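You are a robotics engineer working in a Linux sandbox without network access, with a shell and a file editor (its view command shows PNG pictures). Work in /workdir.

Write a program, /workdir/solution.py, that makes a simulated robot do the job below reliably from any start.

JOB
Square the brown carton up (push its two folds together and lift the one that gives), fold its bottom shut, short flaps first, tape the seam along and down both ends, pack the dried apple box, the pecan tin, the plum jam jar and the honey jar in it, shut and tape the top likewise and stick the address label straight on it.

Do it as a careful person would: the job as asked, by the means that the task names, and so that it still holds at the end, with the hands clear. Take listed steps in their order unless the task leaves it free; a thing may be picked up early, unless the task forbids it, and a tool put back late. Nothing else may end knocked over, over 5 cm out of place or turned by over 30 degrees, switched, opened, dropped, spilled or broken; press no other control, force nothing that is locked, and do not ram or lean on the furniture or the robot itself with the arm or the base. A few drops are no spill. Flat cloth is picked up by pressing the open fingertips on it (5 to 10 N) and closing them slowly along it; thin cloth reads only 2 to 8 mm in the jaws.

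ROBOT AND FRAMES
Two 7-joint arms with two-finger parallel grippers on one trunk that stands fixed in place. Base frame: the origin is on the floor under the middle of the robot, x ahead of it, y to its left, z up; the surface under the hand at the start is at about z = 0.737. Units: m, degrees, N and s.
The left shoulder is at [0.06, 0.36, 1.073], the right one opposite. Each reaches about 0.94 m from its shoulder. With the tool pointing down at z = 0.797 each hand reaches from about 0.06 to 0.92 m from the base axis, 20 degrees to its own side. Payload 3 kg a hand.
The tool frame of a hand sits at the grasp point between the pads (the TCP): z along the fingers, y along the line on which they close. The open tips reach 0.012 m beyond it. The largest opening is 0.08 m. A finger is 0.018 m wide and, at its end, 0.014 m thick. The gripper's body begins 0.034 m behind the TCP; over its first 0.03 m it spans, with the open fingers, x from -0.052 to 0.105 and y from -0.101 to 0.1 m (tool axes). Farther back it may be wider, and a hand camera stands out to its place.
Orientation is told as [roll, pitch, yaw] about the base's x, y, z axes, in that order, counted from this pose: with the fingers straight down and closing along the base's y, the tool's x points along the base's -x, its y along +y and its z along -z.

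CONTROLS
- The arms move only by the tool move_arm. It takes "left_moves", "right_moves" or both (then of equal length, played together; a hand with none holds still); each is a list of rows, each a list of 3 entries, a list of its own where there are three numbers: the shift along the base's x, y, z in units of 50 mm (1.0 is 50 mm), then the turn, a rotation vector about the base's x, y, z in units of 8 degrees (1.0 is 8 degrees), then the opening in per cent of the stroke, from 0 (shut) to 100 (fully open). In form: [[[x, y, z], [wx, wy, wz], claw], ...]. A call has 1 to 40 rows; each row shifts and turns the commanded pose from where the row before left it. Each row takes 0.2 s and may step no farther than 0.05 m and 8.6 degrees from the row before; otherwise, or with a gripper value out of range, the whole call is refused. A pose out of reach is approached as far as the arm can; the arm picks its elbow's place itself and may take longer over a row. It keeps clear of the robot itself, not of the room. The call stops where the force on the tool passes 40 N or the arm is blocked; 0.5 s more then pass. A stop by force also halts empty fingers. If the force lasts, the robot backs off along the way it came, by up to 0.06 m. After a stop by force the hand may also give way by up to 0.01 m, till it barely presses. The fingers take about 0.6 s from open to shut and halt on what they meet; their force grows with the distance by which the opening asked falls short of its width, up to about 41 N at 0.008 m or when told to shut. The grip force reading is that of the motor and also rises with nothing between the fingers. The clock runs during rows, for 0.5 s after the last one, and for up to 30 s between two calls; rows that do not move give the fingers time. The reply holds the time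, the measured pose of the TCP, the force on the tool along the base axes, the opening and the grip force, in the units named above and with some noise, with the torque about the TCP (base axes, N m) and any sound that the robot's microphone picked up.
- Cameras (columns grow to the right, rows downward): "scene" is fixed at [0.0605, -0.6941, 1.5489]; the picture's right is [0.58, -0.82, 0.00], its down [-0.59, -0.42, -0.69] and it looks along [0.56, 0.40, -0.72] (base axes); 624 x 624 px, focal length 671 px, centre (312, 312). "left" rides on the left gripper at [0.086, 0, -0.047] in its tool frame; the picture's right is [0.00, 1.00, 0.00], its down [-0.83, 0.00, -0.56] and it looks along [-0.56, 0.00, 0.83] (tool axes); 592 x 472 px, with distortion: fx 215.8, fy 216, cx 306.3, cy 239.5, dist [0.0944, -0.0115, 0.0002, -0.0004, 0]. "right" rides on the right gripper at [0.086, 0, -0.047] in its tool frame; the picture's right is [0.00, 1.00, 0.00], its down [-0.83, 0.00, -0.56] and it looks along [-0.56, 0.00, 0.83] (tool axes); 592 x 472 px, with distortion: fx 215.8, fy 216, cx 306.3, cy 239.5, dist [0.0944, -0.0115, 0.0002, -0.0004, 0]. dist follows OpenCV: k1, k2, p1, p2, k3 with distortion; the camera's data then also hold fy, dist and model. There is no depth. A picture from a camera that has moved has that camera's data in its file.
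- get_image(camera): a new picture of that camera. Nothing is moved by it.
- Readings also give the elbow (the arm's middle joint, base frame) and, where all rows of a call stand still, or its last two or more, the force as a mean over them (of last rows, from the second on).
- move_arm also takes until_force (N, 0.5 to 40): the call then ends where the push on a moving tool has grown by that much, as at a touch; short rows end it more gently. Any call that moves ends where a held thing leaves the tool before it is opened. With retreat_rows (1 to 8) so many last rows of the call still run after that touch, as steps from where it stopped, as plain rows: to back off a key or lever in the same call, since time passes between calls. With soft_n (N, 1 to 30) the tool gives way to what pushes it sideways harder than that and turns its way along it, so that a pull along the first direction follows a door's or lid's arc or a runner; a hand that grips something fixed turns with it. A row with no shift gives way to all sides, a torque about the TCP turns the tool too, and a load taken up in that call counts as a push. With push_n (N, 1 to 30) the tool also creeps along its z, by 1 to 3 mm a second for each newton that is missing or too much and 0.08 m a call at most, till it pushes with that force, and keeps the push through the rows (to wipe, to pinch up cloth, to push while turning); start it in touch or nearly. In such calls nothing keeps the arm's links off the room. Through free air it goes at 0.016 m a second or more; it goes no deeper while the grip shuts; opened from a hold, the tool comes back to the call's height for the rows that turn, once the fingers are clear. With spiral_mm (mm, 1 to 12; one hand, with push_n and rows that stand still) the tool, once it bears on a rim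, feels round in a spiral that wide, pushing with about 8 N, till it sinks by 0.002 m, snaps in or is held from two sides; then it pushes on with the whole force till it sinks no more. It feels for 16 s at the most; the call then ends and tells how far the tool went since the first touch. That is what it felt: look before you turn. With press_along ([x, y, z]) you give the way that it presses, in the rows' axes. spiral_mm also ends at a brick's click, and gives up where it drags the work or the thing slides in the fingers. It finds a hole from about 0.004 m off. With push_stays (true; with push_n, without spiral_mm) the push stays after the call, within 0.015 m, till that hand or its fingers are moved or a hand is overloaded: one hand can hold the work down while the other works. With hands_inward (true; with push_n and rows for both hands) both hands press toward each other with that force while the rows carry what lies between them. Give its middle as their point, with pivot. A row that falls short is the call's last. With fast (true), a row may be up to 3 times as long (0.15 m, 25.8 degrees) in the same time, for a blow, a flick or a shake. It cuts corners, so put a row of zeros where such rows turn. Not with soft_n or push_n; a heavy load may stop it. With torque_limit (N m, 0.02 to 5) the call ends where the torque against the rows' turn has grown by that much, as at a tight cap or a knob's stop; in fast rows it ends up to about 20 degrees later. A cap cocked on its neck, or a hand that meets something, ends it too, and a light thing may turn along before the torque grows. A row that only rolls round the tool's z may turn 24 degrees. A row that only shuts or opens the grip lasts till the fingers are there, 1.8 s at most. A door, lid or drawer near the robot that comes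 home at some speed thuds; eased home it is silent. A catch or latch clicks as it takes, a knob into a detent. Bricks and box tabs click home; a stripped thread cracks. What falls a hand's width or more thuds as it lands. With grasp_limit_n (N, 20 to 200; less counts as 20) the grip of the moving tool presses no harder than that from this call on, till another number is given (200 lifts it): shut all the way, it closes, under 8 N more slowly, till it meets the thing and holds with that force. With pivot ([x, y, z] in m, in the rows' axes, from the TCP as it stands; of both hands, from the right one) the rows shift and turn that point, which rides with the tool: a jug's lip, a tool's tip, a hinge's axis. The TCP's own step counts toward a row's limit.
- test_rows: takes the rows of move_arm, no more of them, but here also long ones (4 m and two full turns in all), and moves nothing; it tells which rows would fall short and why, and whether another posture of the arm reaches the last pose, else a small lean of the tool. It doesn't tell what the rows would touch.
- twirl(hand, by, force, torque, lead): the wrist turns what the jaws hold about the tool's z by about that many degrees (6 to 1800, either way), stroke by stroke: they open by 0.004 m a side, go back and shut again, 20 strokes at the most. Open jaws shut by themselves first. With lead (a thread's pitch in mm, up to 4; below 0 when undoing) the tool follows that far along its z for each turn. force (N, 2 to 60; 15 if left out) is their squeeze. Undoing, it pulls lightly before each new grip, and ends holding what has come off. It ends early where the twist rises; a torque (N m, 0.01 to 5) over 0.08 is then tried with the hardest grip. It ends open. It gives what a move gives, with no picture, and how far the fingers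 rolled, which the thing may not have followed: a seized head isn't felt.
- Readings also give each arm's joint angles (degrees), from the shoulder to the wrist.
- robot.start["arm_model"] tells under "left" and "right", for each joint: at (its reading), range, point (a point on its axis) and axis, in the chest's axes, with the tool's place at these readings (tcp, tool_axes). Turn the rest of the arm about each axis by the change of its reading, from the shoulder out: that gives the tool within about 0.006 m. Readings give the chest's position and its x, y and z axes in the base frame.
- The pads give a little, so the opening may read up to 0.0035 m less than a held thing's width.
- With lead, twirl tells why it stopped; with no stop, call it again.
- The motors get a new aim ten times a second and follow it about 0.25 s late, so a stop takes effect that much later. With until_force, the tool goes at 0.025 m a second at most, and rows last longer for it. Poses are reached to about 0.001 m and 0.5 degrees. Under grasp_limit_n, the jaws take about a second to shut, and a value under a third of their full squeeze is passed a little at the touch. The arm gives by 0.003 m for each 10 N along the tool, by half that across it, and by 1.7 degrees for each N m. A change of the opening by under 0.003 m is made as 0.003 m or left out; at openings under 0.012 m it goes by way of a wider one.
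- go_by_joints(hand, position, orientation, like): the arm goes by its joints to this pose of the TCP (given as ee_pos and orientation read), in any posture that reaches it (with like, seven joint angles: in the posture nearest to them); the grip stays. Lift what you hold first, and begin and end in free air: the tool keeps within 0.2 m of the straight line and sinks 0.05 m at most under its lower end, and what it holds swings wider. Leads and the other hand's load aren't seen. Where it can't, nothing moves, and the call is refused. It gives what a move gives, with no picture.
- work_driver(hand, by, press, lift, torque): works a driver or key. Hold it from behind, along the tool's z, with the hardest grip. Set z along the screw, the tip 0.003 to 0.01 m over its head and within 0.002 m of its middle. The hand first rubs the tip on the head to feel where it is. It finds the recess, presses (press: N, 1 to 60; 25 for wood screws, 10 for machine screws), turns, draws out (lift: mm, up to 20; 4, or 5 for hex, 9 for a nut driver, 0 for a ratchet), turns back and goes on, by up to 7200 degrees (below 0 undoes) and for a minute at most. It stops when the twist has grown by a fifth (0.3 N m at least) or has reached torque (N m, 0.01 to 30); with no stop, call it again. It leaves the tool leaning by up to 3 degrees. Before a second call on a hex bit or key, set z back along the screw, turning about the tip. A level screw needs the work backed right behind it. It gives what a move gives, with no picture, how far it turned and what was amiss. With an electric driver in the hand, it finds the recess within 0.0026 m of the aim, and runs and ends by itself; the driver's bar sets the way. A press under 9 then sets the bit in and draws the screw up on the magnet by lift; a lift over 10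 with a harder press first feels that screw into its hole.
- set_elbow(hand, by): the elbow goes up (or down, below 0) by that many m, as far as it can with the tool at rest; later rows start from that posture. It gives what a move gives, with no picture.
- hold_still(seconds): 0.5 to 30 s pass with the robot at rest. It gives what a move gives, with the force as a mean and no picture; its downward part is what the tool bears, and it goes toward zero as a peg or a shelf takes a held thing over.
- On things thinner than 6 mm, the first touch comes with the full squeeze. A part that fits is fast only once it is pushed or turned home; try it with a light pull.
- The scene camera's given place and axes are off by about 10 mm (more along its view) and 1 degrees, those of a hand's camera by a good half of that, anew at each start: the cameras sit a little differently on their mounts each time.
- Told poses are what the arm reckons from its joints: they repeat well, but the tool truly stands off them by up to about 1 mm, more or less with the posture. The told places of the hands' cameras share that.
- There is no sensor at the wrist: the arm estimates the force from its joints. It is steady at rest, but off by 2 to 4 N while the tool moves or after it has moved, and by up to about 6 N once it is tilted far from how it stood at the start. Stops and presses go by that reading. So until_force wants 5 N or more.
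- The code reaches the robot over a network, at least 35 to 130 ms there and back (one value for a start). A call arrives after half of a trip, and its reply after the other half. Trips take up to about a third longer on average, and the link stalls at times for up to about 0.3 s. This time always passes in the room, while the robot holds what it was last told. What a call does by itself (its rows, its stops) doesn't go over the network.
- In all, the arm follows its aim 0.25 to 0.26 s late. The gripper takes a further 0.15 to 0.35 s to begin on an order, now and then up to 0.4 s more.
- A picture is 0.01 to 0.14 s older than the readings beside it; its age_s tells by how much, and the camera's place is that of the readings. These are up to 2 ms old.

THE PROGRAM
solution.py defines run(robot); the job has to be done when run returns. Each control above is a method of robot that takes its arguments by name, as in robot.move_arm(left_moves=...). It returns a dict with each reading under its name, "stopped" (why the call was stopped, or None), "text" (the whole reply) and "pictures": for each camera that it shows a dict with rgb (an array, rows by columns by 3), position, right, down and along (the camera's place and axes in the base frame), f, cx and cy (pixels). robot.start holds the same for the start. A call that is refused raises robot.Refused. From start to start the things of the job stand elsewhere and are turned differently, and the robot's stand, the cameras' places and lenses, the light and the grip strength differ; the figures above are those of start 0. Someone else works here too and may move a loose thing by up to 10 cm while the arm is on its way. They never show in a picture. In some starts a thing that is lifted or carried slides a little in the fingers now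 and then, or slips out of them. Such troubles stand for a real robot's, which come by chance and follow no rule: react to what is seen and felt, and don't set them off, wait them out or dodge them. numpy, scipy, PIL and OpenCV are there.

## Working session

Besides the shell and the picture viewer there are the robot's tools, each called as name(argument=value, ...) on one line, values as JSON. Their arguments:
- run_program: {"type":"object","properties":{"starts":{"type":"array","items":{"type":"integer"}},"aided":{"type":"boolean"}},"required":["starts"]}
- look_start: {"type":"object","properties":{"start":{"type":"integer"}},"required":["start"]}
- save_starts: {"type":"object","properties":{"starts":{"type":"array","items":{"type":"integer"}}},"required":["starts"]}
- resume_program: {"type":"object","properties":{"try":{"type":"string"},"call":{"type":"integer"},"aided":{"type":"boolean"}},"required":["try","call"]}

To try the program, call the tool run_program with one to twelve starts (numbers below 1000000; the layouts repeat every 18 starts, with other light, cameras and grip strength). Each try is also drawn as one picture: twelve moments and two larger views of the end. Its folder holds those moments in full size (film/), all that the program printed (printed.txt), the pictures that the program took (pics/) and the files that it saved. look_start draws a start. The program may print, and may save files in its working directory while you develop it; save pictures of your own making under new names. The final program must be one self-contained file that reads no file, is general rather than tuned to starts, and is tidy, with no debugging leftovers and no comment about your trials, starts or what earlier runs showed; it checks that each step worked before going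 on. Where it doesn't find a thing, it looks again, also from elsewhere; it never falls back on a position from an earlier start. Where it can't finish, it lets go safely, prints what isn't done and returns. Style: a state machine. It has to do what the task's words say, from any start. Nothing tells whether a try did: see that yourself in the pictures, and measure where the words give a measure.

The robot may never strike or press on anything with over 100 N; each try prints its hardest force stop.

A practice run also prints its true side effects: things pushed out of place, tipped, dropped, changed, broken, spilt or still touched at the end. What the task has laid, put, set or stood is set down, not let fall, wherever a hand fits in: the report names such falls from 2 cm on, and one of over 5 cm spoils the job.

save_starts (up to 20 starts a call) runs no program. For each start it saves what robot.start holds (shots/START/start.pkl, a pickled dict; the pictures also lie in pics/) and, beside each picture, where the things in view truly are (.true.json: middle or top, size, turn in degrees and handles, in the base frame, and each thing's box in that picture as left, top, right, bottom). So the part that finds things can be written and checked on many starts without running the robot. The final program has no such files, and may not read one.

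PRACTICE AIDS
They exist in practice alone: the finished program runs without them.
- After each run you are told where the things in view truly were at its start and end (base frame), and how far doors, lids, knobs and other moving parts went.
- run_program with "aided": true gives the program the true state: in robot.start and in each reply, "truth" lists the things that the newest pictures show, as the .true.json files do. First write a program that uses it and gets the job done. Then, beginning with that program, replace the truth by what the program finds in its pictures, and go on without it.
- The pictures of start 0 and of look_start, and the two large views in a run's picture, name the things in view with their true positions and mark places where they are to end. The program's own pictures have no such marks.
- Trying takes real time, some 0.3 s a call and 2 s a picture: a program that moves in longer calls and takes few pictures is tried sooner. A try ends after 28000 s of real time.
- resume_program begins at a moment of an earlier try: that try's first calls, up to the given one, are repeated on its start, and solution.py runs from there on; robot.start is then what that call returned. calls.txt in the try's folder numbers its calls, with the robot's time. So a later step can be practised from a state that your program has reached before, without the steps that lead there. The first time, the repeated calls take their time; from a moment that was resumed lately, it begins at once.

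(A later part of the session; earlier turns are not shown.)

```bash
cd /workdir && cat src/g_arms.py src/h_worker.py src/z_dev.py
```

```text
# --------------------------------------------------------------------------- the arms

HOME = {"left": (vec(0.37, 0.5, 1.1), DOWN), "right": (vec(0.39, -0.64, 1.1), DOWN)}
ELBOW_UP = [0, -4, 0, 128, 0, 55, 0]
MOST_ROWS = 40


class Arms:
    """Cuts paths of poses into rows, sends them and keeps the newest readings."""

    def __init__(self, robot):
        self.robot, self.reading = robot, dict(robot.start)
        self.cameras = {hand: Camera() for hand in HANDS}
        self.claw = dict.fromkeys(HANDS, 100)
        self.aim = {hand: self.pose(hand) for hand in HANDS}
        self.heard = ""

    def pose(self, hand):
        turn = Rotation.from_euler("xyz", self.reading[hand + "_orientation"], degrees=True)
        return vec(*self.reading[hand + "_ee_pos"]), turn.as_matrix() @ DOWN

    def force(self, hand):
        return vec(*self.reading[hand + "_force"])

    def moment(self, hand):
        return vec(*self.reading[hand + "_moment"])

    def opening(self, hand):
        return self.reading[hand + "_grip_width"]

    def call(self, control, **arguments):
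        try:
            reply = getattr(self.robot, control)(**arguments)
        except self.robot.Refused as refusal:
            raise Trouble(f"{control} was refused: {refusal}") from refusal
        self.reading.update(reply)
        self.heard += " ".join(line for line in reply["text"].splitlines() if "heard" in line)
        return reply

    def move(self, paths, step=0.04, claw=None, touching=False, **options):
        """Take each hand through its poses; returns whether a touch that was asked for ended the move.

        With touching, the path goes on from the last aim, so that a press is kept as it is.
        """
        here = {hand: self.aim[hand] if touching else self.pose(hand) for hand in paths}
        rows = {hand: [] for hand in paths}
        if claw is not None:
            self.claw.update(dict.fromkeys(paths, claw))
        for k in range(max(map(len, paths.values()))):
            there = {hand: path[min(k, len(path) - 1)] for hand, path in paths.items()}
            change = {h: (there[h][0] - here[h][0], rotvec(there[h][1] @ here[h][1].T)) for h in paths}
            count = 1 + int(max(max(norm(shift) / step, norm(turn) / 8.2) for shift, turn in change.values()))
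            for hand, (shift, turn) in change.items():
                row = [(shift / count / 0.05).tolist(), (turn / count / 8).tolist(), float(self.claw[hand])]
                rows[hand] += [row] * count
            here = there
        self.aim.update(here)
        for first in range(0, max(map(len, rows.values())), MOST_ROWS):
            part = {hand + "_moves": rows[hand][first:first + MOST_ROWS] for hand in paths}
            stopped = self.call("move_arm", **part, **options)["stopped"]
            if stopped:
                self.aim.update({hand: self.pose(hand) for hand in paths})
                if "until_force" in options and "left the tool" not in stopped:
                    return True
                raise Trouble(stopped)
        for hand in paths:
            if norm(self.pose(hand)[0] - here[hand][0]) > 0.03:
                raise Trouble(f"the {hand} hand did not get where it was sent")
        return False

    def grip(self, hand, claw, **options):
        self.move({hand: [self.aim[hand]] * 2}, claw=claw, touching=True, **options)

    def press(self, hand, force):
        """Press down where the hand stands and keep that up; it has to meet something."""
        start = self.pose(hand)
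        self.move({hand: [start] * 8}, push_n=force, push_stays=True, press_along=[0, 0, -1])
        if self.force(hand)[2] < 0.6 * force:
            raise Trouble(f"the {hand} hand found nothing to press on")
        return self.pose(hand)[0][2] - start[0][2]

    def wait(self, seconds):
        self.call("hold_still", seconds=seconds)

    def raise_elbow(self, hand):
        """Bring an arm that stands at home back to its usual posture."""
        joints = self.reading[hand + "_joint angles"]
        if max(abs(joints[2]), abs(joints[4])) > 20:
            self.call("go_by_joints", hand=hand, position=HOME[hand][0].tolist(), orientation=[0, 0, 0], like=ELBOW_UP)

    def view(self, hand):
        picture = self.call("get_image", camera=hand)["pictures"][hand]
        return View(self.cameras[hand], picture, self.pose(hand), self.opening(hand))


# --------------------------------------------------------------------------- looking and handling

USUAL_TABLE = 0.74
SURE = 0.62
OPEN, SHUT = (0, 0, 0, 0), (90, 90, 90, 90)
GRIP_FORCE = {APPLES: 20, PECANS: 30}
JAR_LEAN = {JAM: 15, HONEY: 5}


def bottom_up(right, left, short, shear=90):
    return resting(carton(shear, OPEN, (right, short, left, short)))


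def upright(right, left, far, near):
    return resting(carton(90, SHUT, (right, far, left, near)))


class Worker:
    """The skills that the steps of the job share."""

    def __init__(self, robot):
        self.arms = Arms(robot)
        self.room = Room(USUAL_TABLE, None)
        self.held = {}
        self.reserved = np.zeros((0, 3))

    @property
    def carton(self):
        return self.room.things[CARTON]

    # ---- moving

    def body(self, hand, pose):
        """Points of the hand and of what it holds."""
        points = [hand_points(pose, self.arms.claw[hand])]
        if hand in self.held:
            _, found, grasp = self.held[hand]
            points.append(in_tool(solid_points(found.shape.solid), grasp) @ pose[1].T + pose[0])
        return np.vstack(points)

    def route(self, hand, goal):
        """A way to the goal that rises as far as it must to pass over everything."""
        for height in np.arange(0, 0.46, 0.03):
            ends = [within_reach(hand, pose, self.room.table + height) for pose in (self.arms.pose(hand), goal)]
            path = blend(hand, *ends)
            points = np.vstack([self.body(hand, pose) for pose in path])
            if min(self.room.clearance(points, self.room.things), points[:, 2].min() - self.room.table) > 0.02:
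                break
        return path + [goal]

    def travel(self, goals, claw=None):
        if claw is not None:
            self.arms.claw.update({hand: claw for hand in goals if hand not in self.held})
        step = 0.03 if any(hand in self.held for hand in goals) else 0.04
        self.arms.move({hand: self.route(hand, goal) for hand, goal in goals.items()}, step)

    def park(self, *hands):
        away = [hand for hand in hands if norm(self.arms.pose(hand)[0] - HOME[hand][0]) > 0.02]
        if away:
            self.travel({hand: HOME[hand] for hand in away})
        for hand in away:
            self.arms.raise_elbow(hand)

    def approach(self, claw=None, **goals):
        """Travel to poses that are given in the carton's frame."""
        self.travel({hand: self.carton(goal)[0] for hand, goal in goals.items()}, claw)

    def go(self, left=(), right=(), **options):
        """Move through poses that are given in the carton's frame."""
        paths = {hand: self.carton(*poses) for hand, poses in zip(HANDS, (left, right)) if poses}
        return self.arms.move(paths, **options)

    def both(self, pose_of, stages, **options):
        self.go(*([pose_of(hand, *stage) for stage in stages] for hand in HANDS), **options)

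    def lift(self, hand, height, **options):
        self.arms.move({hand: [raised(self.arms.pose(hand), height)]}, **options)

    # ---- looking

    def look(self, target, away, **angles):
        """Pictures of the target, by each named hand from its (yaw, tilt)."""
        self.travel({hand: viewpoint(hand, target, away, *angle) for hand, angle in angles.items()}, claw=100)
        return [self.arms.view(hand) for hand in angles]

    def overview(self):
        sights = zip(HANDS, (0.08, -0.42))
        self.travel({hand: viewpoint(hand, vec(0.64, y, self.room.table), 0.48, 0, 18) for hand, y in sights}, claw=100)
        return [self.arms.view(hand) for hand in HANDS]

    def match(self, name, views, near=None, within=0.12):
        """The best match of the thing in the views, anywhere on the table or near a place."""
        places = self.room.places(0.01)
        if near is not None:
            places = places[np.linalg.norm((places - near)[:, :2], axis=1) < within]
        for other in self.room.others(name, *GOODS):
            for part in self.room.things[other].blocks:
                places = places[distance(places + Z * (self.room.table + 0.02), part) > -0.01]
        return max((shape.find(views, self.room.table, places) for shape in SHAPES[name]), key=lambda m: m.trust)

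    def locate(self, name, views=()):
        """Find the thing in the views, or else by looking over the table from other places."""
        sights = [("left", 0.6, 0.08, -35), ("right", 0.62, -0.5, 10), ("right", 0.68, -0.2, 70),
                  ("left", 0.72, 0.05, -80), ("right", 0.5, -0.25, -60), ("left", 0.5, 0.2, 30)]
        if name not in (*GOODS, LABEL):
            sights.sort(key=lambda sight: sight[0] == "left")
        while True:
            found = self.match(name, views) if views else None
            if found and found.trust > SURE:
                self.room.things[name] = found
                return found
            if not sights:
                raise Trouble(f"the {name} is nowhere to be seen")
            hand, x, y, yaw = sights.pop(0)
            self.park(*(other for other in HANDS if other != hand))
            views = self.look(vec(x, y, self.room.table), 0.42, **{hand: (yaw, 18)})

    def confirm(self, name, hand):
        """Look at the thing from where the hand is; returns whether it is still where it was taken to be."""
        before, views = self.room.things[name], [self.arms.view(hand)]
        found = self.match(name, views, before.origin)
        self.room.things[name] = found if found.trust > SURE else self.locate(name)
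        return found.trust > SURE and norm(found.origin - before.origin) < 0.012

    def see_carton(self, model, guesses, slack, views=None):
        """Fit the carton's pose and the angles of a model; returns the angles."""
        table, expected = self.room.table, self.carton.pose

        def fitted(pose, angles):
            return fit(views, lambda x: placed(model(*x[3:]), x, table), [*pose, *angles], [0.01, 0.01, 4, *slack],
                       "card", "table white", (16, 8, 4, 3))

        for yaw, tilt in ((55, 33), (80, 38), (35, 45)):
            middle = self.carton.at(0, 0, corners_of(model(*guesses[0]))[:, 2].max() / 2)
            views = views or self.look(middle, 0.42, **{hand: (-SIDE[hand] * yaw, tilt) for hand in HANDS
                                                        if hand not in self.held})
            fits = [fitted(expected, guesses[0])]
            if fits[0][1] < 0.6:
                poses = grid(span(expected[0], 0.15, 0.015), span(expected[1], 0.15, 0.015), span(expected[2], 42, 7))
                for angles in guesses:
                    probes = [(solid_points(model(*angles))[::5] * 0.95, "card", 1)]
                    fits.append(fitted(search(views, probes, poses, table)[0], angles))
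            best, edges = max(fits, key=lambda f: f[1])
            if edges > 0.45:
                self.note_carton(model(*best[3:]), best, edges)
                return best[3:]
            views = None
        raise Trouble("the carton does not look as it should")

    def note_carton(self, solid, pose, trust=1.0):
        low, high = corners_of(solid).min(0), corners_of(solid).max(0)
        shape = Shape(solid, [], [], "card", bounds=[slab(low, *np.diag(high - low))])
        self.room.things[CARTON] = Found(shape, pose, self.room.table, trust)

    # ---- picking and placing

    def fits(self, hand, pose, claw, name):
        """The room to spare for the hand in this pose, at the named thing."""
        spare = min(ease(hand, *pose), ease(hand, *raised(pose, 0.07)))
        return min(spare, self.room.clearance(hand_points(pose, claw), self.room.others(name))) if spare > 0 else spare

    def grasps(self, name, found, hand, packing=False):
        """The grasps, in the thing's frame, that this hand has room for; the best come first."""
        if name in JAR_LEAN:
            leans = [JAR_LEAN[name]] if packing else (0, 15)
            ways = [(box_grasp(0.046, turn, lean, 0), lean) for turn in range(0, 360, 15) for lean in leans]
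        else:
            others = [(0, 0.006)] if packing else itertools.product((0, 12, -12), (0, 0.02, -0.02))
            ways = [(box_grasp(height, turn, lean, offset), abs(lean) + 300 * (abs(offset) + height))
                    for lean, offset in others for turn in (0, 180) for height in {found.shape.size[2] - 0.008, 0.026}]
        rated = [(self.fits(hand, found(grasp)[0], 88, name), fuss, grasp) for grasp, fuss in ways]
        rated.sort(key=lambda r: r[1] / 5000 + abs(wrist_angle(hand, *found(r[2])[0])) / 1e5 - min(r[0], 0.015))
        return [grasp for spare, _, grasp in rated if spare > 0.003]

    def take(self, name, hand, choose, claw=88):
        """Pick the thing up with the grasp that choose gives for it, looking again just before."""
        for _ in range(4):
            found = self.room.things[name]
            self.travel({hand: raised(found(choose(found))[0], 0.08)}, claw=100)
            if self.confirm(name, hand):
                break
        else:
            raise Trouble(f"the {name} does not stay in one place")
        found = self.room.things[name]
        grasp = choose(found)
        pose, = found(grasp)
        self.travel({hand: raised(pose, 0.06)}, claw)
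        if self.arms.move({hand: [pose]}, 0.01, until_force=14):
            raise Trouble(f"the fingers met something on their way round the {name}")
        self.arms.grip(hand, 0, grasp_limit_n=GRIP_FORCE.get(name, 200))
        width = 0.022 if name == GUN else found.shape.size[1]
        if abs(self.arms.opening(hand) - width) > 0.006:
            self.arms.grip(hand, claw, grasp_limit_n=200)
            raise Trouble(f"the {name} is not in the fingers")
        self.held[hand] = name, self.room.things.pop(name), grasp
        self.lift(hand, 0.03, step=0.01)
        return grasp

    def release(self, hand, claw=88):
        self.arms.grip(hand, claw, grasp_limit_n=200)
        return self.held.pop(hand)

    def put(self, hand, pose):
        """Set what the hand holds down on the table at pose (x, y, yaw)."""
        name, found, grasp = self.held[hand]
        there = Found(found.shape, pose, self.room.table, found.trust)
        goal, = there(grasp)
        self.travel({hand: raised(goal, 0.025)})
        self.arms.move({hand: [goal]}, 0.005, until_force=14)
        self.release(hand, 60 if name == GUN else 88)
        self.room.things[name] = there
        self.lift(hand, 0.07)

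    def free_place(self, name, found, hand, grasp, for_packing):
        """Where the thing could be set down out of the way, if it can be so that the right hand can pack it."""
        places = self.room.places(0.02, 0.06)
        poses = (places[:, None] + grid([0], [0], found.yaw + vec(0, 45, -45, 90, -90))).reshape(-1, 3)
        stretch = np.linalg.norm((poses - SHOULDER["right"])[:, :2], axis=1)
        cost = np.linalg.norm((poses - found.pose) * (1, 1, 0.0004), axis=1) + 0.3 * (stretch > 0.76)
        points = solid_points(found.shape.bounds)
        for gap in (0.035, 0.012):
            for pose in poses[np.argsort(cost)]:
                there = Found(found.shape, pose, self.room.table, found.trust)
                if (distance(self.reserved, there.blocks[0]).min(initial=1) > 0.012
                        and self.room.clearance(points @ there.axes.T + there.origin, self.room.others(name)) > gap
                        and self.fits(hand, there(grasp)[0], 88, name) > 0.003
                        and (not for_packing or self.grasps(name, there, "right", packing=True))):
                    return pose
        return None

    def shift_good(self, name, for_packing=False):
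        """Move one of the goods to a free place; returns whether a hand could."""
        for hand in HANDS:
            def choose(found, hand=hand):
                for grasp in self.grasps(name, found, hand)[:3]:
                    if self.free_place(name, found, hand, grasp, for_packing) is not None:
                        return grasp
                raise Trouble(f"there is no room to move the {name}")

            try:
                choose(self.room.things[name])
            except Trouble:
                continue
            self.park(*(other for other in HANDS if other != hand))
            grasp = self.take(name, hand, choose)
            self.put(hand, self.free_place(name, self.held[hand][1], hand, grasp, for_packing))
            return True
        return False

    def slide(self, hand, found, grasp, goal, force, claw):
        """Press the pads on the thing and slide it over the table to goal (x, y, yaw)."""
        self.travel({hand: raised(found(grasp)[0], 0.04)}, claw)
        self.arms.move({hand: found(grasp)}, 0.015)
        self.arms.press(hand, force)
        way = [Frame(pose, self.room.table)(grasp)[0] for pose in np.linspace(found.pose, goal, 9)[1:]]
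        self.arms.aim[hand] = found(grasp)[0]
        self.arms.move({hand: way}, 0.008, touching=True, push_n=force, press_along=[0, 0, -1])
        self.lift(hand, 0.06)



# ======================================================================= DEV ONLY
import pickle, base64, time, traceback, sys, zlib
np.set_printoptions(precision=1, suppress=True, linewidth=200)
TR = {}; FRESH = {}; NC = [0]; SHOTS = []
def log(*a):
    with open('log.txt', 'a') as f: print(*a, file=f)
def _f(v, k=1, d=0): return ','.join('%.*f' % (d, x * k) for x in v)
def _angles():
    return ' '.join(''.join(w[0] for w in n.split()[2:]) + '%d' % t['now'] for n, t in sorted(FRESH.items()) if 'now' in t and 'carton' in n and abs(t['now']) >= 2 and abs(t['now'] - 90) > 1 and 'back wall' not in n and 'right wall' not in n)
def _carton():
    t = FRESH.get('brown carton')
    return 'c%s y%.0f t%d' % (_f(t['centre'], 1000), t['yaw'], t['tilt']) if t else ''
def _take(r):
    tr = r.get('truth') or []
    if isinstance(tr, dict): tr = tr['things']
    FRESH.clear(); FRESH.update({t['name']: t for t in tr}); TR.update(FRESH)
def _where():
    f = sys._getframe(2); out = []
    while f:
        if isinstance(f.f_locals.get('self'), Worker) and f.f_code.co_name not in ('go', 'both', 'run', 'wrapped', 'push_long_flaps', 'roll', 'push', 'pinch'): out.append(f.f_code.co_name)
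        f = f.f_back
    return out[0] if out and out[0] != 'travel' else '>' + (out[1] if len(out) > 1 else '')
_call = Arms.call
def call(self, control, **k):
    NC[0] += 1
    try: r = _call(self, control, **k)
    except Trouble as e: log('#%d REFUSED' % NC[0], str(e)[:200]); raise
    _take(r)
    if control == 'get_image':
        h = k['camera']; p = dict(r['pictures'][h]); p['rgb'] = cv2.imencode('.png', np.asarray(p['rgb']))[1]
        with open('shots.pkl', 'ab') as f: pickle.dump(dict(n=NC[0], hand=h, pic=p, pose=self.pose(h), w=self.opening(h), T=dict(FRESH), tag=_where(), state=STATE[0]), f)
        log('#%d pic' % NC[0], h); return r
    hs = [h for h in HANDS if h + '_moves' in k or k.get('hand') == h or control == 'hold_still']
    s = ' | '.join('%s %s F%s w%.0f' % (h[0].upper(), _f(r[h + '_ee_pos'], 1000), _f(r[h + '_force']), r[h + '_grip_width'] * 1000) + (' M%s' % _f(r[h + '_moment'], 1, 1) if norm(r[h + '_moment']) > .45 else '') + (' e%.0f' % (1000 * norm(self.aim[h][0] - self.pose(h)[0])) if control == 'move_arm' and len(k[h + '_moves']) < 40 and norm(self.aim[h][0] - self.pose(h)[0]) > .003 else '') for h in hs)
    extra = ' '.join(l for l in r['text'].split('\n') if not l.startswith(('left_', 'right_', 'chest', 't:')) and 'joints allow' not in l and ' so far' not in l)
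    log('#%d' % NC[0], _where(), s, _angles(), _carton(), ('!! ' + extra[:230]) if extra.strip() else '')
    if 'reach' in extra: log('    joints', *[_f(r[h + '_joint angles']) for h in hs])
    return r
Arms.call = call
def true_pose(name):
    t = FRESH.get({GUN: 'red tape gun'}.get(name, name)) or TR.get({GUN: 'red tape gun'}.get(name, name))
    if not t: return None
    p = vec(*t['centre'][:2], t['yaw'] + (90 if name in (LABEL, LEAFLET) else 0))
    p[:2] += (rot(Z, p[2]) @ {GUN: vec(.036, .0095, 0), LEAFLET: vec(-.091, 0, 0)}.get(name, 0 * X))[:2]
    return p
_match = Worker.match
def match(self, name, *a, **k):
    m = _match(self, name, *a, **k); p = true_pose(name)
    log('   see', name, _f(m.pose, 1, 3), 'trust %.2f' % m.trust, 'shape%d' % SHAPES[name].index(m.shape), '' if p is None else 'err %s %.1f' % (_f(m.pose[:2] - p[:2], 1000), 0 if 'jar' in name else wrap(m.yaw - p[2], 180)))
    return m
Worker.match = match
_see = Worker.see_carton
def see_carton(self, *a, **k):
    r = _see(self, *a, **k); c = self.carton; s = ''
    for a, b in (('brown carton left wall', 'brown carton right wall'), ('brown carton', 'brown carton back wall')):
        if a in FRESH and b in FRESH: s = 'err %s' % _f(c.pose[:2] - (vec(*FRESH[a]['centre']) + FRESH[b]['centre'])[:2] / 2, 1000)
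    if 'brown carton' in FRESH: s += ' yaw %.1f' % wrap(c.yaw - FRESH['brown carton']['yaw'], 180)
    log('   see carton', _f(c.pose, 1, 3), r, 'trust %.2f' % c.trust, s, '|', _angles()); return r
Worker.see_carton = see_carton
STATE = ['']
def dump(job):
    d = {k: v for k, v in job.__dict__.items() if k not in ('arms', 'room', 'squaring', 'closing', 'held', 'reserved')}
    d['cams'] = {h: c.__dict__ for h, c in job.arms.cameras.items()}; d['claw'] = job.arms.claw
    d['room'] = job.room.table, job.room.top, {n: (f.pose, f.shape.solid if n == CARTON else SHAPES[n].index(f.shape)) for n, f in job.room.things.items()}
    return base64.b64encode(zlib.compress(pickle.dumps(d))).decode()
def load(job, text):
    d = pickle.loads(zlib.decompress(base64.b64decode(text)))
    for h, c in d.pop('cams').items(): job.arms.cameras[h].__dict__.update(c)
    job.arms.claw = d.pop('claw'); z, top, things = d.pop('room'); job.room = Room(z, top)
    for n, (p, s) in things.items():
        if n == CARTON: job.note_carton(s, p)
        else: job.room.things[n] = Found(SHAPES[n][s], p, z, 1)
    d.pop('visits'); job.__dict__.update(d)
def _wrap(name):
    inner = getattr(Job, name)
    def wrapped(self):
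        STATE[0] = name
        log('== %s @%d t%.0f real%.0f' % (name, NC[0], self.arms.reading['t'], time.time() - T0))
        with open('states.txt', 'a') as f: print(NC[0], name, dump(self), file=f)
        if name == STOP: raise SystemExit
        try: return inner(self)
        except Trouble as e:
            log('TROUBLE', name, e); NT[0] += 1
            if NT[0] > MAXT: raise SystemExit
            raise
    setattr(Job, name, wrapped)
for _n in Job.STEPS: _wrap(_n)
_feel = Job.feel_table
def feel(self):
    z = self.room.table; _feel(self); t = TR.get('red tape gun') or TR.get('pecan tin')
    if t: log('   table seen %.1f felt %.1f' % tuple(1000 * (v - t['foot_top_z'][0]) for v in (z, self.room.table)))
Job.feel_table = feel
T0 = time.time(); NT = [0]; STOP = None; RESUME = None; MAXT = 2
def run(robot):
    _take(robot.start); job = Job(robot)
    try:
        if RESUME: NC[0] = RESUME[0]; load(job, RESUME[2]); job.run(RESUME[1])
        else: job.run()
    except SystemExit: pass
    except Exception: log('CRASH', traceback.format_exc())
    log('END', STATE[0], 't%.0f real%.0f' % (job.arms.reading['t'], time.time() - T0))
```

```bash
cd /workdir && sed -n 1,270p src/i_job.py
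```

```text
# --------------------------------------------------------------------------- the job

class Job(Worker):
    """A state machine: each state does one step, checks it and names the state that follows."""

    STEPS = {
        "survey": "find the things",
        "lay_out": "make room for the carton",
        "square": "square the carton up",
        "stand": "stand it bottom up",
        "fold_bottom_short": "fold the bottom's short flaps",
        "turn": "turn it for taping",
        "fold_bottom_long": "fold the bottom's long flaps",
        "tape_bottom": "tape the bottom",
        "flip": "turn it upright",
        "splay": "open it for packing",
        "pack": "pack the goods",
        "fold_top_short": "fold the top's short flaps",
        "fold_top_long": "fold the top's long flaps",
        "tape_top": "tape the top",
        "label": "stick the label on",
    }

    def __init__(self, robot):
        super().__init__(robot)
        self.squaring, self.closing = squaring_sweep(), closing_sweep()
        self.spot = self.gun_place = None
        self.shear = 2
        self.packed = []
        self.visits = dict.fromkeys(self.STEPS, 0)

    def run(self, state="survey"):
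        while state != "done":
            self.visits[state] += 1
            try:
                if self.visits[state] > (14 if state in ("lay_out", "pack") else 4):
                    return self.give_up(state)
                state = getattr(self, state)()
            except Trouble as trouble:
                print(f"Trying to {self.STEPS[state]}: {trouble}")
                self.recover()
        self.park(*HANDS)
        print("The carton is packed, taped and labelled.")

    def recover(self):
        """Back both hands off, put down what they still hold and take them out of the way."""
        for hand in HANDS:
            try:
                place, axes = self.arms.pose(hand)
                if hand in self.held and self.arms.opening(hand) < 0.012:
                    self.held.pop(hand)
                if place[2] < self.room.table + 0.3:
                    self.arms.move({hand: [(place - 0.03 * axes[:, 2] + 0.01 * Z, axes)]}, 0.015)
                if hand in self.held:
                    self.put(hand, self.held[hand][1].pose)
                self.park(hand)
            except Trouble as trouble:
                print(f"Backing off: {trouble}")

    def give_up(self, state):
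        self.recover()
        left = list(self.STEPS)[list(self.STEPS).index(state):]
        print("Not done: " + "; ".join(self.STEPS[step] for step in left))

    # ---- getting ready

    def survey(self):
        """Find the flat carton, calibrate the cameras on it, feel the table's height and map the things."""
        views = self.overview()
        probes = [(np.vstack([frame(0.37, 0.235, 0.01, 3), frame(0.2, 0.1, 0.01, 2)]), "card", 0.5),
                  (frame(0.45, 0.315, 0, 3), "not card", 0.5)]
        poses = grid(span(0.62, 0.26, 0.02), span(-0.25, 0.4, 0.02), span(-90, 48, 6))
        flat = lying_carton(2)
        pose, _ = fit(views, lambda x: placed(flat, x, USUAL_TABLE), search(views, probes, poses, USUAL_TABLE)[0],
                      (0.02, 0.02, 5), "card", reaches=(14, 8))
        middle = vec(min(pose[0], 0.62), pose[1], USUAL_TABLE)
        self.park("left")
        for angles in ((75, 25), (0, 38), (-75, 25)):
            views += self.look(middle, 0.43, right=angles)
        self.park("right")
        for aside, angles in ((0.05, (-100, 30)), (0.03, (-50, 40)), (0.15, (10, 25))):
            views += self.look(middle + Y * aside, 0.46, left=angles)
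        self.map_room(views, pose, 0.01)
        self.feel_table()
        self.map_room(views, self.carton.pose, 0.0001)
        return "lay_out"

    def map_room(self, views, pose, table_slack):
        flat, left, right = lying_carton(2), *self.arms.cameras.values()

        def model(x):
            left.mount, right.mount = x[4:10], x[10:]
            return placed(flat, x, x[3])

        slack = [0.02, 0.02, 5, table_slack] + [0.005, 0.005, 0.01, 0.7, 0.7, 0.7] * 2
        best, edges = fit(views, model, [*pose, self.room.table, *np.zeros(12)], slack, "card", reaches=(12, 6, 3, 3))
        model(best)
        if edges < 0.5:
            raise Trouble("the flat carton is not in view")
        self.room = Room(best[3], table_outline(views, best[3], best))
        self.note_carton(flat, best)
        self.locate(LEAFLET, views[2:6])
        self.locate(GUN, views[1:5])
        for name in (LABEL, *GOODS):
            self.locate(name, [views[0], views[5], views[7]])

    def feel_table(self):
        room = self.room
        places = room.places(0.02, 0.05) + Z * (room.table + TIP)
        places = places[np.argsort(np.linalg.norm(places - self.carton.origin, axis=1))]
        pose = next(((place, DOWN) for place in places if self.fits("right", (place, DOWN), 0, None) > 0.02), None)
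        if pose is None:
            raise Trouble("there is no free place on the table")
        self.park("left")
        self.travel({"right": raised(pose, 0.03)}, claw=0)
        self.arms.move({"right": [raised(pose, 0.012)]}, 0.01)
        self.arms.press("right", 6)
        room.table = self.arms.pose("right")[0][2] - TIP
        self.lift("right", 0.08)

    def best_spot(self, sweep, spots, cost):
        spare, in_way = self.room.margins(sweep, spots)
        return spots[np.argmax(20 * np.minimum(spare, 0.022) - 0.03 * in_way - cost)]

    def reserve(self, *uses):
        """Keep the room that these sweeps need, each at its spots, free of goods."""
        self.reserved = np.vstack([placed([points], spot, self.room.table)[0] for points, spots in uses for spot in spots])

    def in_the_way(self, views):
        gaps = {name: distance(self.reserved, self.locate(name, views).blocks[0]).min() for name in GOODS}
        return [name for name in reversed(GOODS) if gaps[name] < 0.006]

    def make_room(self, *uses):
        """Move the goods out of the room that the sweeps need."""
        self.reserve(*uses)
        for _ in range(8):
            middle = np.mean([self.room.things[name].origin for name in (LABEL, *GOODS) if name in self.room.things], 0)
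            names = self.in_the_way(self.look(middle, 0.42, left=(-30, 12)))
            if not names:
                return
            if not any([self.shift_good(name) for name in names]):
                break
        raise Trouble("the goods cannot be moved out of the way")

    def lay_out(self):
        """Choose where to work, clear that room and slide the flat carton there."""
        self.see_carton(lambda: lying_carton(2), [()], ())
        here = self.carton.pose
        spots = grid(span(0.58, 0.16, 0.01), span(-0.22, 0.26, 0.01), range(-20, 36, 5))
        self.spot = self.best_spot(self.closing, spots, 0.002 * np.abs(spots[:, 2] - 5))
        spots = grid(span(here[0], 0.14, 0.02), span(here[1], 0.16, 0.02), span(here[2], 35, 5))
        good_enough = self.room.margins(self.squaring, here[None])[0][0] > 0.012 - 0.003 * self.visits["lay_out"]
        there = here if good_enough else self.best_spot(
            self.squaring, spots, np.linalg.norm((spots - here) * (1, 1, 0.004), axis=1))
        squared = vec(*Frame(there, 0).at(SQUARED_AT, 0, 0)[:2], there[2])
        self.make_room((solid_points(lying_carton(2)), np.linspace(here, there, 4)), (self.squaring.points, [there]),
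                       (solid_points([block(0.25, 0.18, 0)]), np.linspace(squared, self.spot, 9)),
                       (self.closing.points, [self.spot]))
        if norm(there - here) == 0:
            return "square"
        self.park("left")
        self.slide("right", self.carton, (vec(-0.015, 0, 0.027), tool(-Z, -Y)), there, 12, 100)
        self.note_carton(lying_carton(2), there)
        return "lay_out"

    # ---- squaring

    def see_tube(self, shear, views=None):
        self.shear, = self.see_carton(lying_carton, [(s,) for s in (shear, 2, 20, 45, 70, 90)], [6], views)

    def square(self):
        """Open the flat tube, then bend it past square, so that it springs back to square."""
        self.see_tube(self.shear)
        if abs(self.shear - 90) < 2 + self.visits["square"]:
            return "stand"
        if self.shear < 55:
            self.open_tube()
        else:
            self.park("left")
        floor = Frame([*self.carton.at(-WIDTH / 2 * cos(self.shear), 0, 0)[:2], self.carton.yaw], self.room.table)
        self.travel({"right": floor(wall_press("right", self.shear, 0.04))[0]}, claw=50)
        self.arms.move({"right": floor(wall_press("right", self.shear, 0.004))}, 0.02)
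        self.arms.press("right", 15)
        self.park("left")
        far = 134 if self.shear < 92 else 135 - self.shear
        for first, last, pause in ((self.shear, far, 4 * self.visits["square"]), (far, 90, 0.5)):
            self.shear_tube("right", floor, first, last)
            self.arms.wait(pause)
        self.lift("right", 0.05, step=0.015)
        self.note_carton(lying_carton(90), floor.pose)
        return "square"

    def shear_tube(self, hand, floor, first, last):
        way = floor(*(wall_press(hand, shear) for shear in np.linspace(first, last, 8)))
        self.arms.aim[hand] = way[0]
        self.arms.move({hand: way[1:]}, 0.012, touching=True, push_n=15, push_stays=True, press_along=[0, 0, -1])
        self.shear = last

    def open_tube(self):
        """Push the two folds together, lift the one that gives and hold the tube square with the left hand."""
        first = fold_lift(max(self.shear, 2) if self.shear > 6 else 2, -0.015, max(15, self.shear * 0.7))
        self.approach(left=raised(fold_stop(3, 0), 0.06), right=raised(first, 0.06), claw=50)
        self.go([fold_stop(3, 0)], [first], step=0.02)
        if self.shear <= 6:
            self.go(right=[fold_lift(2, 0.011, 15)], step=0.003)
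            self.go(right=[fold_lift(6, 0.013, 15), fold_lift(10, 0.015, 15)], step=0.005)
        elif self.shear < 30:
            self.go(right=[fold_lift(self.shear, 0.007, 15)], step=0.005)
        if self.shear < 20:
            self.go(right=[fold_lift(20, 0.005, 15), fold_lift(30, 0.002, 20)], step=0.01)
        for shear, lean, shift in ((40, 5, 0.03), (50, 10, 0.06), (60, 16, SQUARE_SHIFT), (72, 16, SQUARE_SHIFT)):
            self.go([fold_stop(lean, shift)], [fold_lift(max(shear, self.shear), 0.001, 35, shift)], step=0.01)
        self.go(left=[fold_stop(16, 0.05)], step=0.005)
        pose = [*self.carton.at(SQUARED_AT + WIDTH / 2 * cos(73), 0, 0)[:2], self.carton.yaw]
        self.note_carton(lying_carton(73), pose)
        self.see_tube(73, self.look(self.carton.at(-0.04, 0, 0.08), 0.38, left=(self.carton.yaw + 15, 42)))
        if self.shear < 55:
            raise Trouble("the fold did not come up")
        floor = Frame([*self.carton.at(-WIDTH / 2 * cos(self.shear), 0, 0)[:2], self.carton.yaw], self.room.table)
        self.travel({"left": floor(wall_press("left", self.shear, 0.04))[0]}, claw=50)
        self.arms.move({"left": floor(wall_press("left", self.shear, 0.004))}, 0.02)
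        self.arms.press("left", 15)
        place, axes = self.arms.pose("right")
        self.arms.move({"right": [(place + floor.axes @ vec(0.03, 0, 0.02), axes)]}, 0.02)
        self.shear_tube("left", floor, self.shear, 90)
        self.note_carton(lying_carton(90), floor.pose)

    def turn_in_clamp(self, clamp_pose, angle, lift, claw):
        """Clamp the carton between both hands, lift it, turn it about their line and set it down."""
        squeeze = {"push_n": 10, "hands_inward": True, "touching": True}
        self.approach(claw=claw, **{hand: raised(clamp_pose(hand, 0, 0, 0.035), 0.06) for hand in HANDS})
        self.both(clamp_pose, [(0, 0.04, 0.012), (0, 0, 0.012)], step=0.02)
        self.both(clamp_pose, [(0,)], step=0.004)
        self.both(clamp_pose, [(0,)] * 8, **squeeze)
        turns = np.linspace(0, angle, angle // 8 + 2)
        self.both(clamp_pose, [(0, 0.006)] + [(turned, lift) for turned in turns] + [(angle, 0.008)], step=0.025, **squeeze)
        self.both(clamp_pose, [(angle, 0.001)], step=0.003, **squeeze)
        self.both(clamp_pose, [(angle, 0.001, 0.02)], step=0.01)
        self.both(clamp_pose, [(angle, 0.05, 0.02), (angle, 0.07, 0.04)])

    def stand(self):
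        self.turn_in_clamp(stand_clamp, 90, 0.014, 35)
        self.note_carton(bottom_up(0, 0, 0), self.carton.pose)
        return "fold_bottom_short"

    # ---- the bottom

    def fold_bottom_short(self):
        """Fold both short flaps well past level and hold them, so that they stay down."""
        self.see_carton(bottom_up, [(0, 0, 0, 90), (0, 0, 70, 90)], (2, 2, 2, 3))
        self.approach(claw=100, **{hand: short_pair(hand, -10, 0.12) for hand in HANDS})
        self.both(short_pair, [(-12, 0.06)], step=0.02)
        self.both(short_pair, [(angle, 0.05) for angle in range(10, 116, 15)], step=0.015)
        self.both(short_pair, [(130, 0.045), (145, 0.042)], step=0.01)
        self.arms.wait(15)
        self.both(short_pair, [(125, 0.045), (100, 0.05), (70, 0.05), (10, 0.125)], step=0.02)
        return "turn"

    def turn(self):
        """Take a long flap and swing the carton to the work spot, with its seam pointing ahead."""
        self.see_carton(bottom_up, [(0, 0, 87, 90)], (2, 2, 2, 3))
        if norm((self.carton.pose - self.spot) * (1, 1, 0.002)) < 0.004 * self.visits["turn"]:
            return "fold_bottom_long"
        frames = [Frame(pose, self.room.table) for pose in np.linspace(self.carton.pose, self.spot, 20)]
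        pinch = max((flap_pinch(-1, BOTTOM_HINGE, camera) for camera in (X, -X)),
                    key=lambda pose: min(ease("right", *f(pose)[0]) for f in frames))
        self.park("left")
        self.approach(right=raised(pinch, 0.05), claw=40)
        self.go(right=[pinch], step=0.02)
```

```bash
cd /workdir && sed -n 270,520p src/i_job.py
```

```text
        self.go(right=[pinch], step=0.02)
        self.arms.grip("right", 0, grasp_limit_n=200)
        self.arms.move({"right": [f(pinch)[0] for f in frames]}, 0.02)
        self.arms.grip("right", 40)
        self.lift("right", 0.06)
        self.note_carton(bottom_up(0, 0, 87), self.spot)
        return "turn"

    def push_long_flaps(self, hinge, stages):
        self.both(long_push, [(hinge, *stage) for stage in stages], step=0.015)

    def fold_bottom_long(self):
        self.approach(claw=100, **{hand: long_push(hand, BOTTOM_HINGE, -25, 0.12) for hand in HANDS})
        for angle in (-10, 10, 20, 30, 40):
            self.push_long_flaps(BOTTOM_HINGE, [(angle, 0.07)])
        self.push_long_flaps(BOTTOM_HINGE, [(50, 0.055), (65, 0.04), (80, 0.04), (90, 0.04)])
        self.set_long_flaps(BOTTOM_HINGE, 0.04)
        return "tape_bottom"

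    def set_long_flaps(self, hinge, radius):
        """Hold the long flaps shut for a while, so that they spring back less."""
        self.push_long_flaps(hinge, [(94, radius)])
        self.arms.wait(10)
        self.push_long_flaps(hinge, [(80, radius), (60, radius), (40, radius), (0, 0.08), (-25, 0.12)])

    def tape_bottom(self):
        self.tape(BOTTOM_HINGE + BOARD / 2, lambda right, left: bottom_up(right, left, 88))
        return "flip"

    # ---- taping

    def tape(self, top, model):
        if min(self.see_carton(model, [(53, 53), (90, 90)], (6, 6))) < 35:
            raise Trouble("the long flaps have sprung open")
        self.locate(GUN, self.look(self.room.things.get(GUN, self.carton).origin, 0.4, right=(0, 15)))
        if self.gun_place is None:
            self.gun_place = self.room.things[GUN].pose
        self.take(GUN, "right", lambda found: GUN_GRASP, claw=60)
        self.approach(right=gun_pose(0.16, top + 0.1, 100))
        self.arms.view("right")
        self.lay_tape(top, GUN_GRASP)
        self.note_carton(model(90, 90), self.carton.pose)
        self.park("left")
        self.put("right", self.gun_place)
        self.park("right")
        if min(self.see_carton(model, [(90, 90), (53, 53)], (4, 4))) < 80:
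            raise Trouble("the tape does not hold the flaps")

    def lay_tape(self, top, grasp):
        """Up the far end, along the seam and down the near end, then tilt the gun to cut."""
        def roll(stages, step):
            self.go(right=[rolling(x, top + z, facing, slope, grasp) for x, z, facing, slope in stages],
                    step=step, touching=True)

        def hold(pose_of, force):
            self.approach(left=pose_of(top, 0.07), claw=100)
            self.go(left=[pose_of(top, 0)], step=0.01)
            self.arms.press("left", force)

        end, tab = HALF_LENGTH, -0.049
        hold(seam_hold, 25)
        self.go(right=[gun_pose(0.15, top + 0.02, 105, grasp), gun_pose(0.15, top + tab, 105, grasp)], step=0.02)
        self.go(right=[gun_pose(0.142, top + tab, 105, grasp)], step=0.005)
        roll([(end, tab, 0, 105)], 0.005)
        roll([(end, 0, 0, 105)], 0.01)
        roll([(end, 0, facing, 105) for facing in (30, 60, 90)] + [(0.11, 0, 90, 105)], 0.008)
        roll([(0.02, 0, 90, 100)], 0.012)
        self.go(left=[seam_hold(top, 0.035)], step=0.02)
        self.go(left=[(vec(-0.05, 0.15, top + 0.07), seam_hold(top, 0)[1])])
        hold(edge_hold, 20)
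        roll([(x, 0, 90, slope) for x, slope in np.linspace((0.02, 100), (-0.1, 30), 12)], 0.025)
        roll([(-end, 0, facing, 30) for facing in (90, 120, 150, 180)] + [(-end, -0.01, 180, 30)], 0.008)
        roll([(-end, tab, 180, 30)], 0.01)
        self.arms.heard = ""
        for slope in (40, 45, 50, 55):
            roll([(-end, tab, 180, slope - 2), (-end, tab, 180, slope)], 0.04)
            if "snap" in self.arms.heard:
                break
        self.go(right=[gun_pose(-0.16, top + tab, slope, grasp), gun_pose(-0.165, top + 0.07, slope, grasp)], step=0.015)
        self.lift("left", 0.08)

    def flip(self):
        self.make_room((self.closing.points, [self.carton.pose]))
        self.see_carton(lambda: bottom_up(90, 90, 90), [()], ())
        self.turn_in_clamp(flip_clamp, 180, 0.05, 60)
        self.note_carton(upright(*OPEN), self.carton.pose)
        self.reserved = np.zeros((0, 3))
        return "splay"

    # ---- packing

    def see_open_carton(self, views=None):
        return self.see_carton(upright, [(-52, 0, 0, 0), OPEN], (8, 4, 3, 3), views)

    def splay(self):
        """Bend the right flap out of the hand's way while the left hand steadies the carton."""
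        self.see_carton(upright, [OPEN, (-52, 0, 0, 0)], (4, 4, 3, 3))
        self.approach(left=flap_brace(0, 0.05), claw=40)
        self.go(left=[flap_brace(0)], step=0.02)
        self.arms.grip("left", 0, grasp_limit_n=200)
        self.go(left=[flap_brace(15)])
        self.approach(right=splay_push(7, 0.125, 12), claw=100)
        self.go(right=[splay_push(14, 0.06, 12), splay_push(0, 0.06, 12), splay_push(-15, 0.06, 12)], step=0.02)
        self.go(right=[splay_push(angle, 0.06) for angle in (-30, -45, -60, -75, -85)], step=0.02)
        self.arms.wait(6)
        self.go(right=[splay_push(angle, 0.06) for angle in (-60, -40, -25)] + [splay_push(-25, 0.14)], step=0.02)
        self.go(left=[flap_brace(5)])
        self.arms.grip("left", 40)
        self.go(left=[flap_brace(5, 0.06)])
        self.note_carton(upright(-52, -5, 0, 0), self.carton.pose)
        return "pack" if self.see_open_carton()[0] < -35 else "splay"

    def pack(self):
        name = GOODS[len(self.packed)]

        def choose(found):
            for grasp in self.grasps(name, found, "right", packing=True):
                return grasp
            raise Trouble(f"the right hand cannot take the {name} where it is")

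        self.locate(name, self.look(self.room.things.get(name, self.carton).origin, 0.4, left=(-30, 12)))
        if not self.grasps(name, self.room.things[name], "right", packing=True):
            if not self.shift_good(name, for_packing=True):
                raise Trouble(f"no hand can take the {name}")
        self.see_open_carton()
        self.park("left")
        grasp = self.take(name, "right", choose)
        if name in JAR_LEAN:
            self.pack_jar(1 if name == JAM else -1, JAR_LEAN[name], grasp[0][2])
        else:
            self.pack_box(-1 if name == APPLES else 1, grasp[0][2])
        self.packed.append(name)
        return "pack" if len(self.packed) < len(GOODS) else "fold_top_short"

    def pack_box(self, end, height):
        """Set the box down as near its end of the carton as the hand gets, then push it the rest."""
        along, lean, push_lean = (0.019, 0, 8) if end > 0 else (0.026, 12, 0)
        floor = height + 0.01
        self.approach(right=box_slot(end, along - 0.016, 0.245, lean))
        self.go(right=[box_slot(end, along - 0.016, floor + 0.05, lean)], step=0.03)
        self.go(right=[box_slot(end, along + x, floor + z, lean) for x, z in ((-0.016, 0.015), (0, 0.008), (0, 0))],
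                step=0.015)
        self.release("right", 85)
        behind = by_tips(*box_slot(end, along + TIP * sin(lean) - 0.045, 0.024, push_lean))
        self.go(right=[box_slot(end, along - 0.008, floor + 0.035, lean)], step=0.015)
        self.go(right=[raised(behind, 0.028)], claw=0)
        self.arms.grip("right", 0)
        self.go(right=[behind, box_slot(end, 0.008, 0.036, push_lean / 3)], step=0.008)
        for claw in (50, 100):
            self.arms.grip("right", claw)
        self.go(right=[box_slot(end, 0.013, 0.036)])
        self.go(right=[box_slot(end, 0, 0.045), box_slot(end, 0, 0.23)], claw=90)

    def pack_jar(self, side, lean, height):
        self.approach(right=jar_slot(side, lean, 0.265))
        self.go(right=[jar_slot(side, lean, height + 0.065)], step=0.03)
        self.go(right=[jar_slot(side, lean, height + 0.015)], step=0.015)
        self.go(right=[jar_slot(side, lean, height + 0.005)], step=0.005)
        self.release("right", 85)
        self.go(right=[jar_slot(side, lean, 0.24)])

    # ---- the top

    def fold_top_short(self):
        for end, angles in ((-1, (-52, 0, 0, 0)), (1, (-52, 0, 0, 70))):
            self.see_carton(upright, [angles], (8, 4, 5, 5))
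            self.park("left")
            self.approach(right=raised(short_push(end, -10, 0.085, 45), 0.06), claw=40)
            self.go(right=[short_push(end, -10, 0.085, 45)], step=0.03)
            for stage in ((10, 0.085, 45), (30, 0.085, 45), (45, 0.085, 45), (60, 0.07, 30), (75, 0.06, 10),
                          (90, 0.05), (110, 0.04), (128, 0.04)):
                self.go(right=[short_push(end, *stage)], step=0.012)
            self.arms.wait(6)
            self.go(right=[short_push(end, *stage) for stage in ((100, 0.04), (80, 0.04), (50, 0.06), (20, 0.14))],
                    step=0.02)
        return "fold_top_long"

    def fold_top_long(self):
        """The right hand holds the short flaps down until the left flap lies over them, then folds its own."""
        def push(hand, *stages):
            self.go(**{hand: [long_push(hand, TOP_HINGE, *stage) for stage in stages]}, step=0.012)

        self.see_carton(upright, [(-52, 0, 70, 70)], (8, 4, 5, 5))
        self.approach(left=raised(long_push("left", TOP_HINGE, -25, 0.08, 88), 0.05), right=short_hold(0.13), claw=100)
        self.go([long_push("left", TOP_HINGE, -25, 0.08, 88)], [short_hold(0.04)])
        self.go(right=[short_hold(-0.004)], step=0.01)
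        for angle, radius in ((0, 0.078), (15, 0.078), (30, 0.076), (42, 0.07)):
            push("left", (angle, radius, 88))
        place, axes = short_hold(0)
        self.go(right=[(place + vec(0, -0.01, 0.03), axes), (place + vec(0, -0.15, 0.13), axes)])
        push("left", (60, 0.062, 75), (80, 0.055, 60), (90, 0.052))
        self.arms.press("left", 20)
        self.approach(right=raised(long_push("right", TOP_HINGE, -75, 0.105, 75), 0.06))
        push("right", (-75, 0.105, 75), (-65, 0.075, 75))
        for pair in ((-45, -30), (-15, 0), (15, 30), (45, 60), (75, 90)):
            push("right", *((a, min(0.072, 0.09 - a * 0.00045), min(75, 110 - a * 0.6)) for a in pair))
        self.set_long_flaps(TOP_HINGE, 0.05)
        self.note_carton(upright(53, 53, 80, 80), self.carton.pose)
        return "tape_top"

    def tape_top(self):
        self.tape(TOP_HINGE + BOARD / 2, lambda right, left: upright(right, left, 85, 85))
        return "label"

    # ---- the label

    def label(self):
        feeder = self.room.things[LABEL]
        hand, camera = max(itertools.product(HANDS, (Y, -Y)), key=lambda way: min(
            self.fits(way[0], feeder(label_pinch(-0.04, 0.01, way[1]))[0], 50, LABEL),
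            ease(way[0], *feeder(label_pinch(0, 0.03, way[1]))[0]),
            ease(way[0], *self.carton(label_lay(-0.02, 0.1, 50, way[1]))[0]), 0.03))
        self.park(*(other for other in HANDS if other != hand))
        views = [self.look(feeder.at(-0.02, 0, FEEDER_HEIGHT), 0.24, **{hand: (feeder.yaw + yaw, 30)})[0]
                 for yaw in (35, -35)]
        feeder = self.locate(LABEL, views)

        def pinch(*stages, **options):
            self.arms.move({hand: feeder(*(label_pinch(*stage, camera) for stage in stages))}, **options)

        self.travel({hand: feeder(label_pinch(-0.04, 0.08, camera))[0]}, claw=50)
        pinch((-0.03, 0.01))
        pinch((0, 0.01), step=0.01)
        pinch((0.003, 0.017), claw=0, step=0.001, grasp_limit_n=20)
        self.arms.wait(0.5)
        pinch((0, 0.04), (-0.03, 0.07), step=0.01)
        pinch((-0.08, 0.16), step=0.02)
        self.arms.move({hand: blend(hand, self.arms.pose(hand), self.carton(label_lay(-0.014, 0.13, 55, camera))[0])}, 0.03)
        self.go(**{hand: [label_lay(0.061 - np.sqrt(0.109 ** 2 - height ** 2), height, lean, camera)
                          for height, lean in ((0.09, 53), (0.07, 50), (0.05, 46), (0.035, 44))]}, step=0.01)
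        place, axes = label_lay(-0.046, 0.026, 42, camera)
        self.go(**{hand: [(place, axes)]}, step=0.004)
        up = axes[:, 1] * np.sign(axes[2, 1])
        self.go(**{hand: [(place + up * 0.006, axes)]}, claw=15, step=0.002, grasp_limit_n=200)
        self.go(**{hand: [(place + up * 0.02, axes)]}, claw=50, step=0.005)
        self.go(**{hand: [(place + up * 0.02 - X * 0.035, axes)]}, step=0.004)
        self.go(**{hand: [(place + up * 0.02 + vec(-0.055, 0, 0.05), axes)]}, step=0.01)
        self.park("left")
        for along in (0, 0.023, 0.046, -0.023, -0.046):
            pose = label_lay(along, TIP + 0.003, 0, -X)
            self.approach(right=raised(pose, 0.022), claw=35)
            self.go(right=[pose], step=0.012)
            self.arms.press("right", 10)
            self.lift("right", 0.03)
        return "done"


def run(robot):
    Job(robot).run()
```

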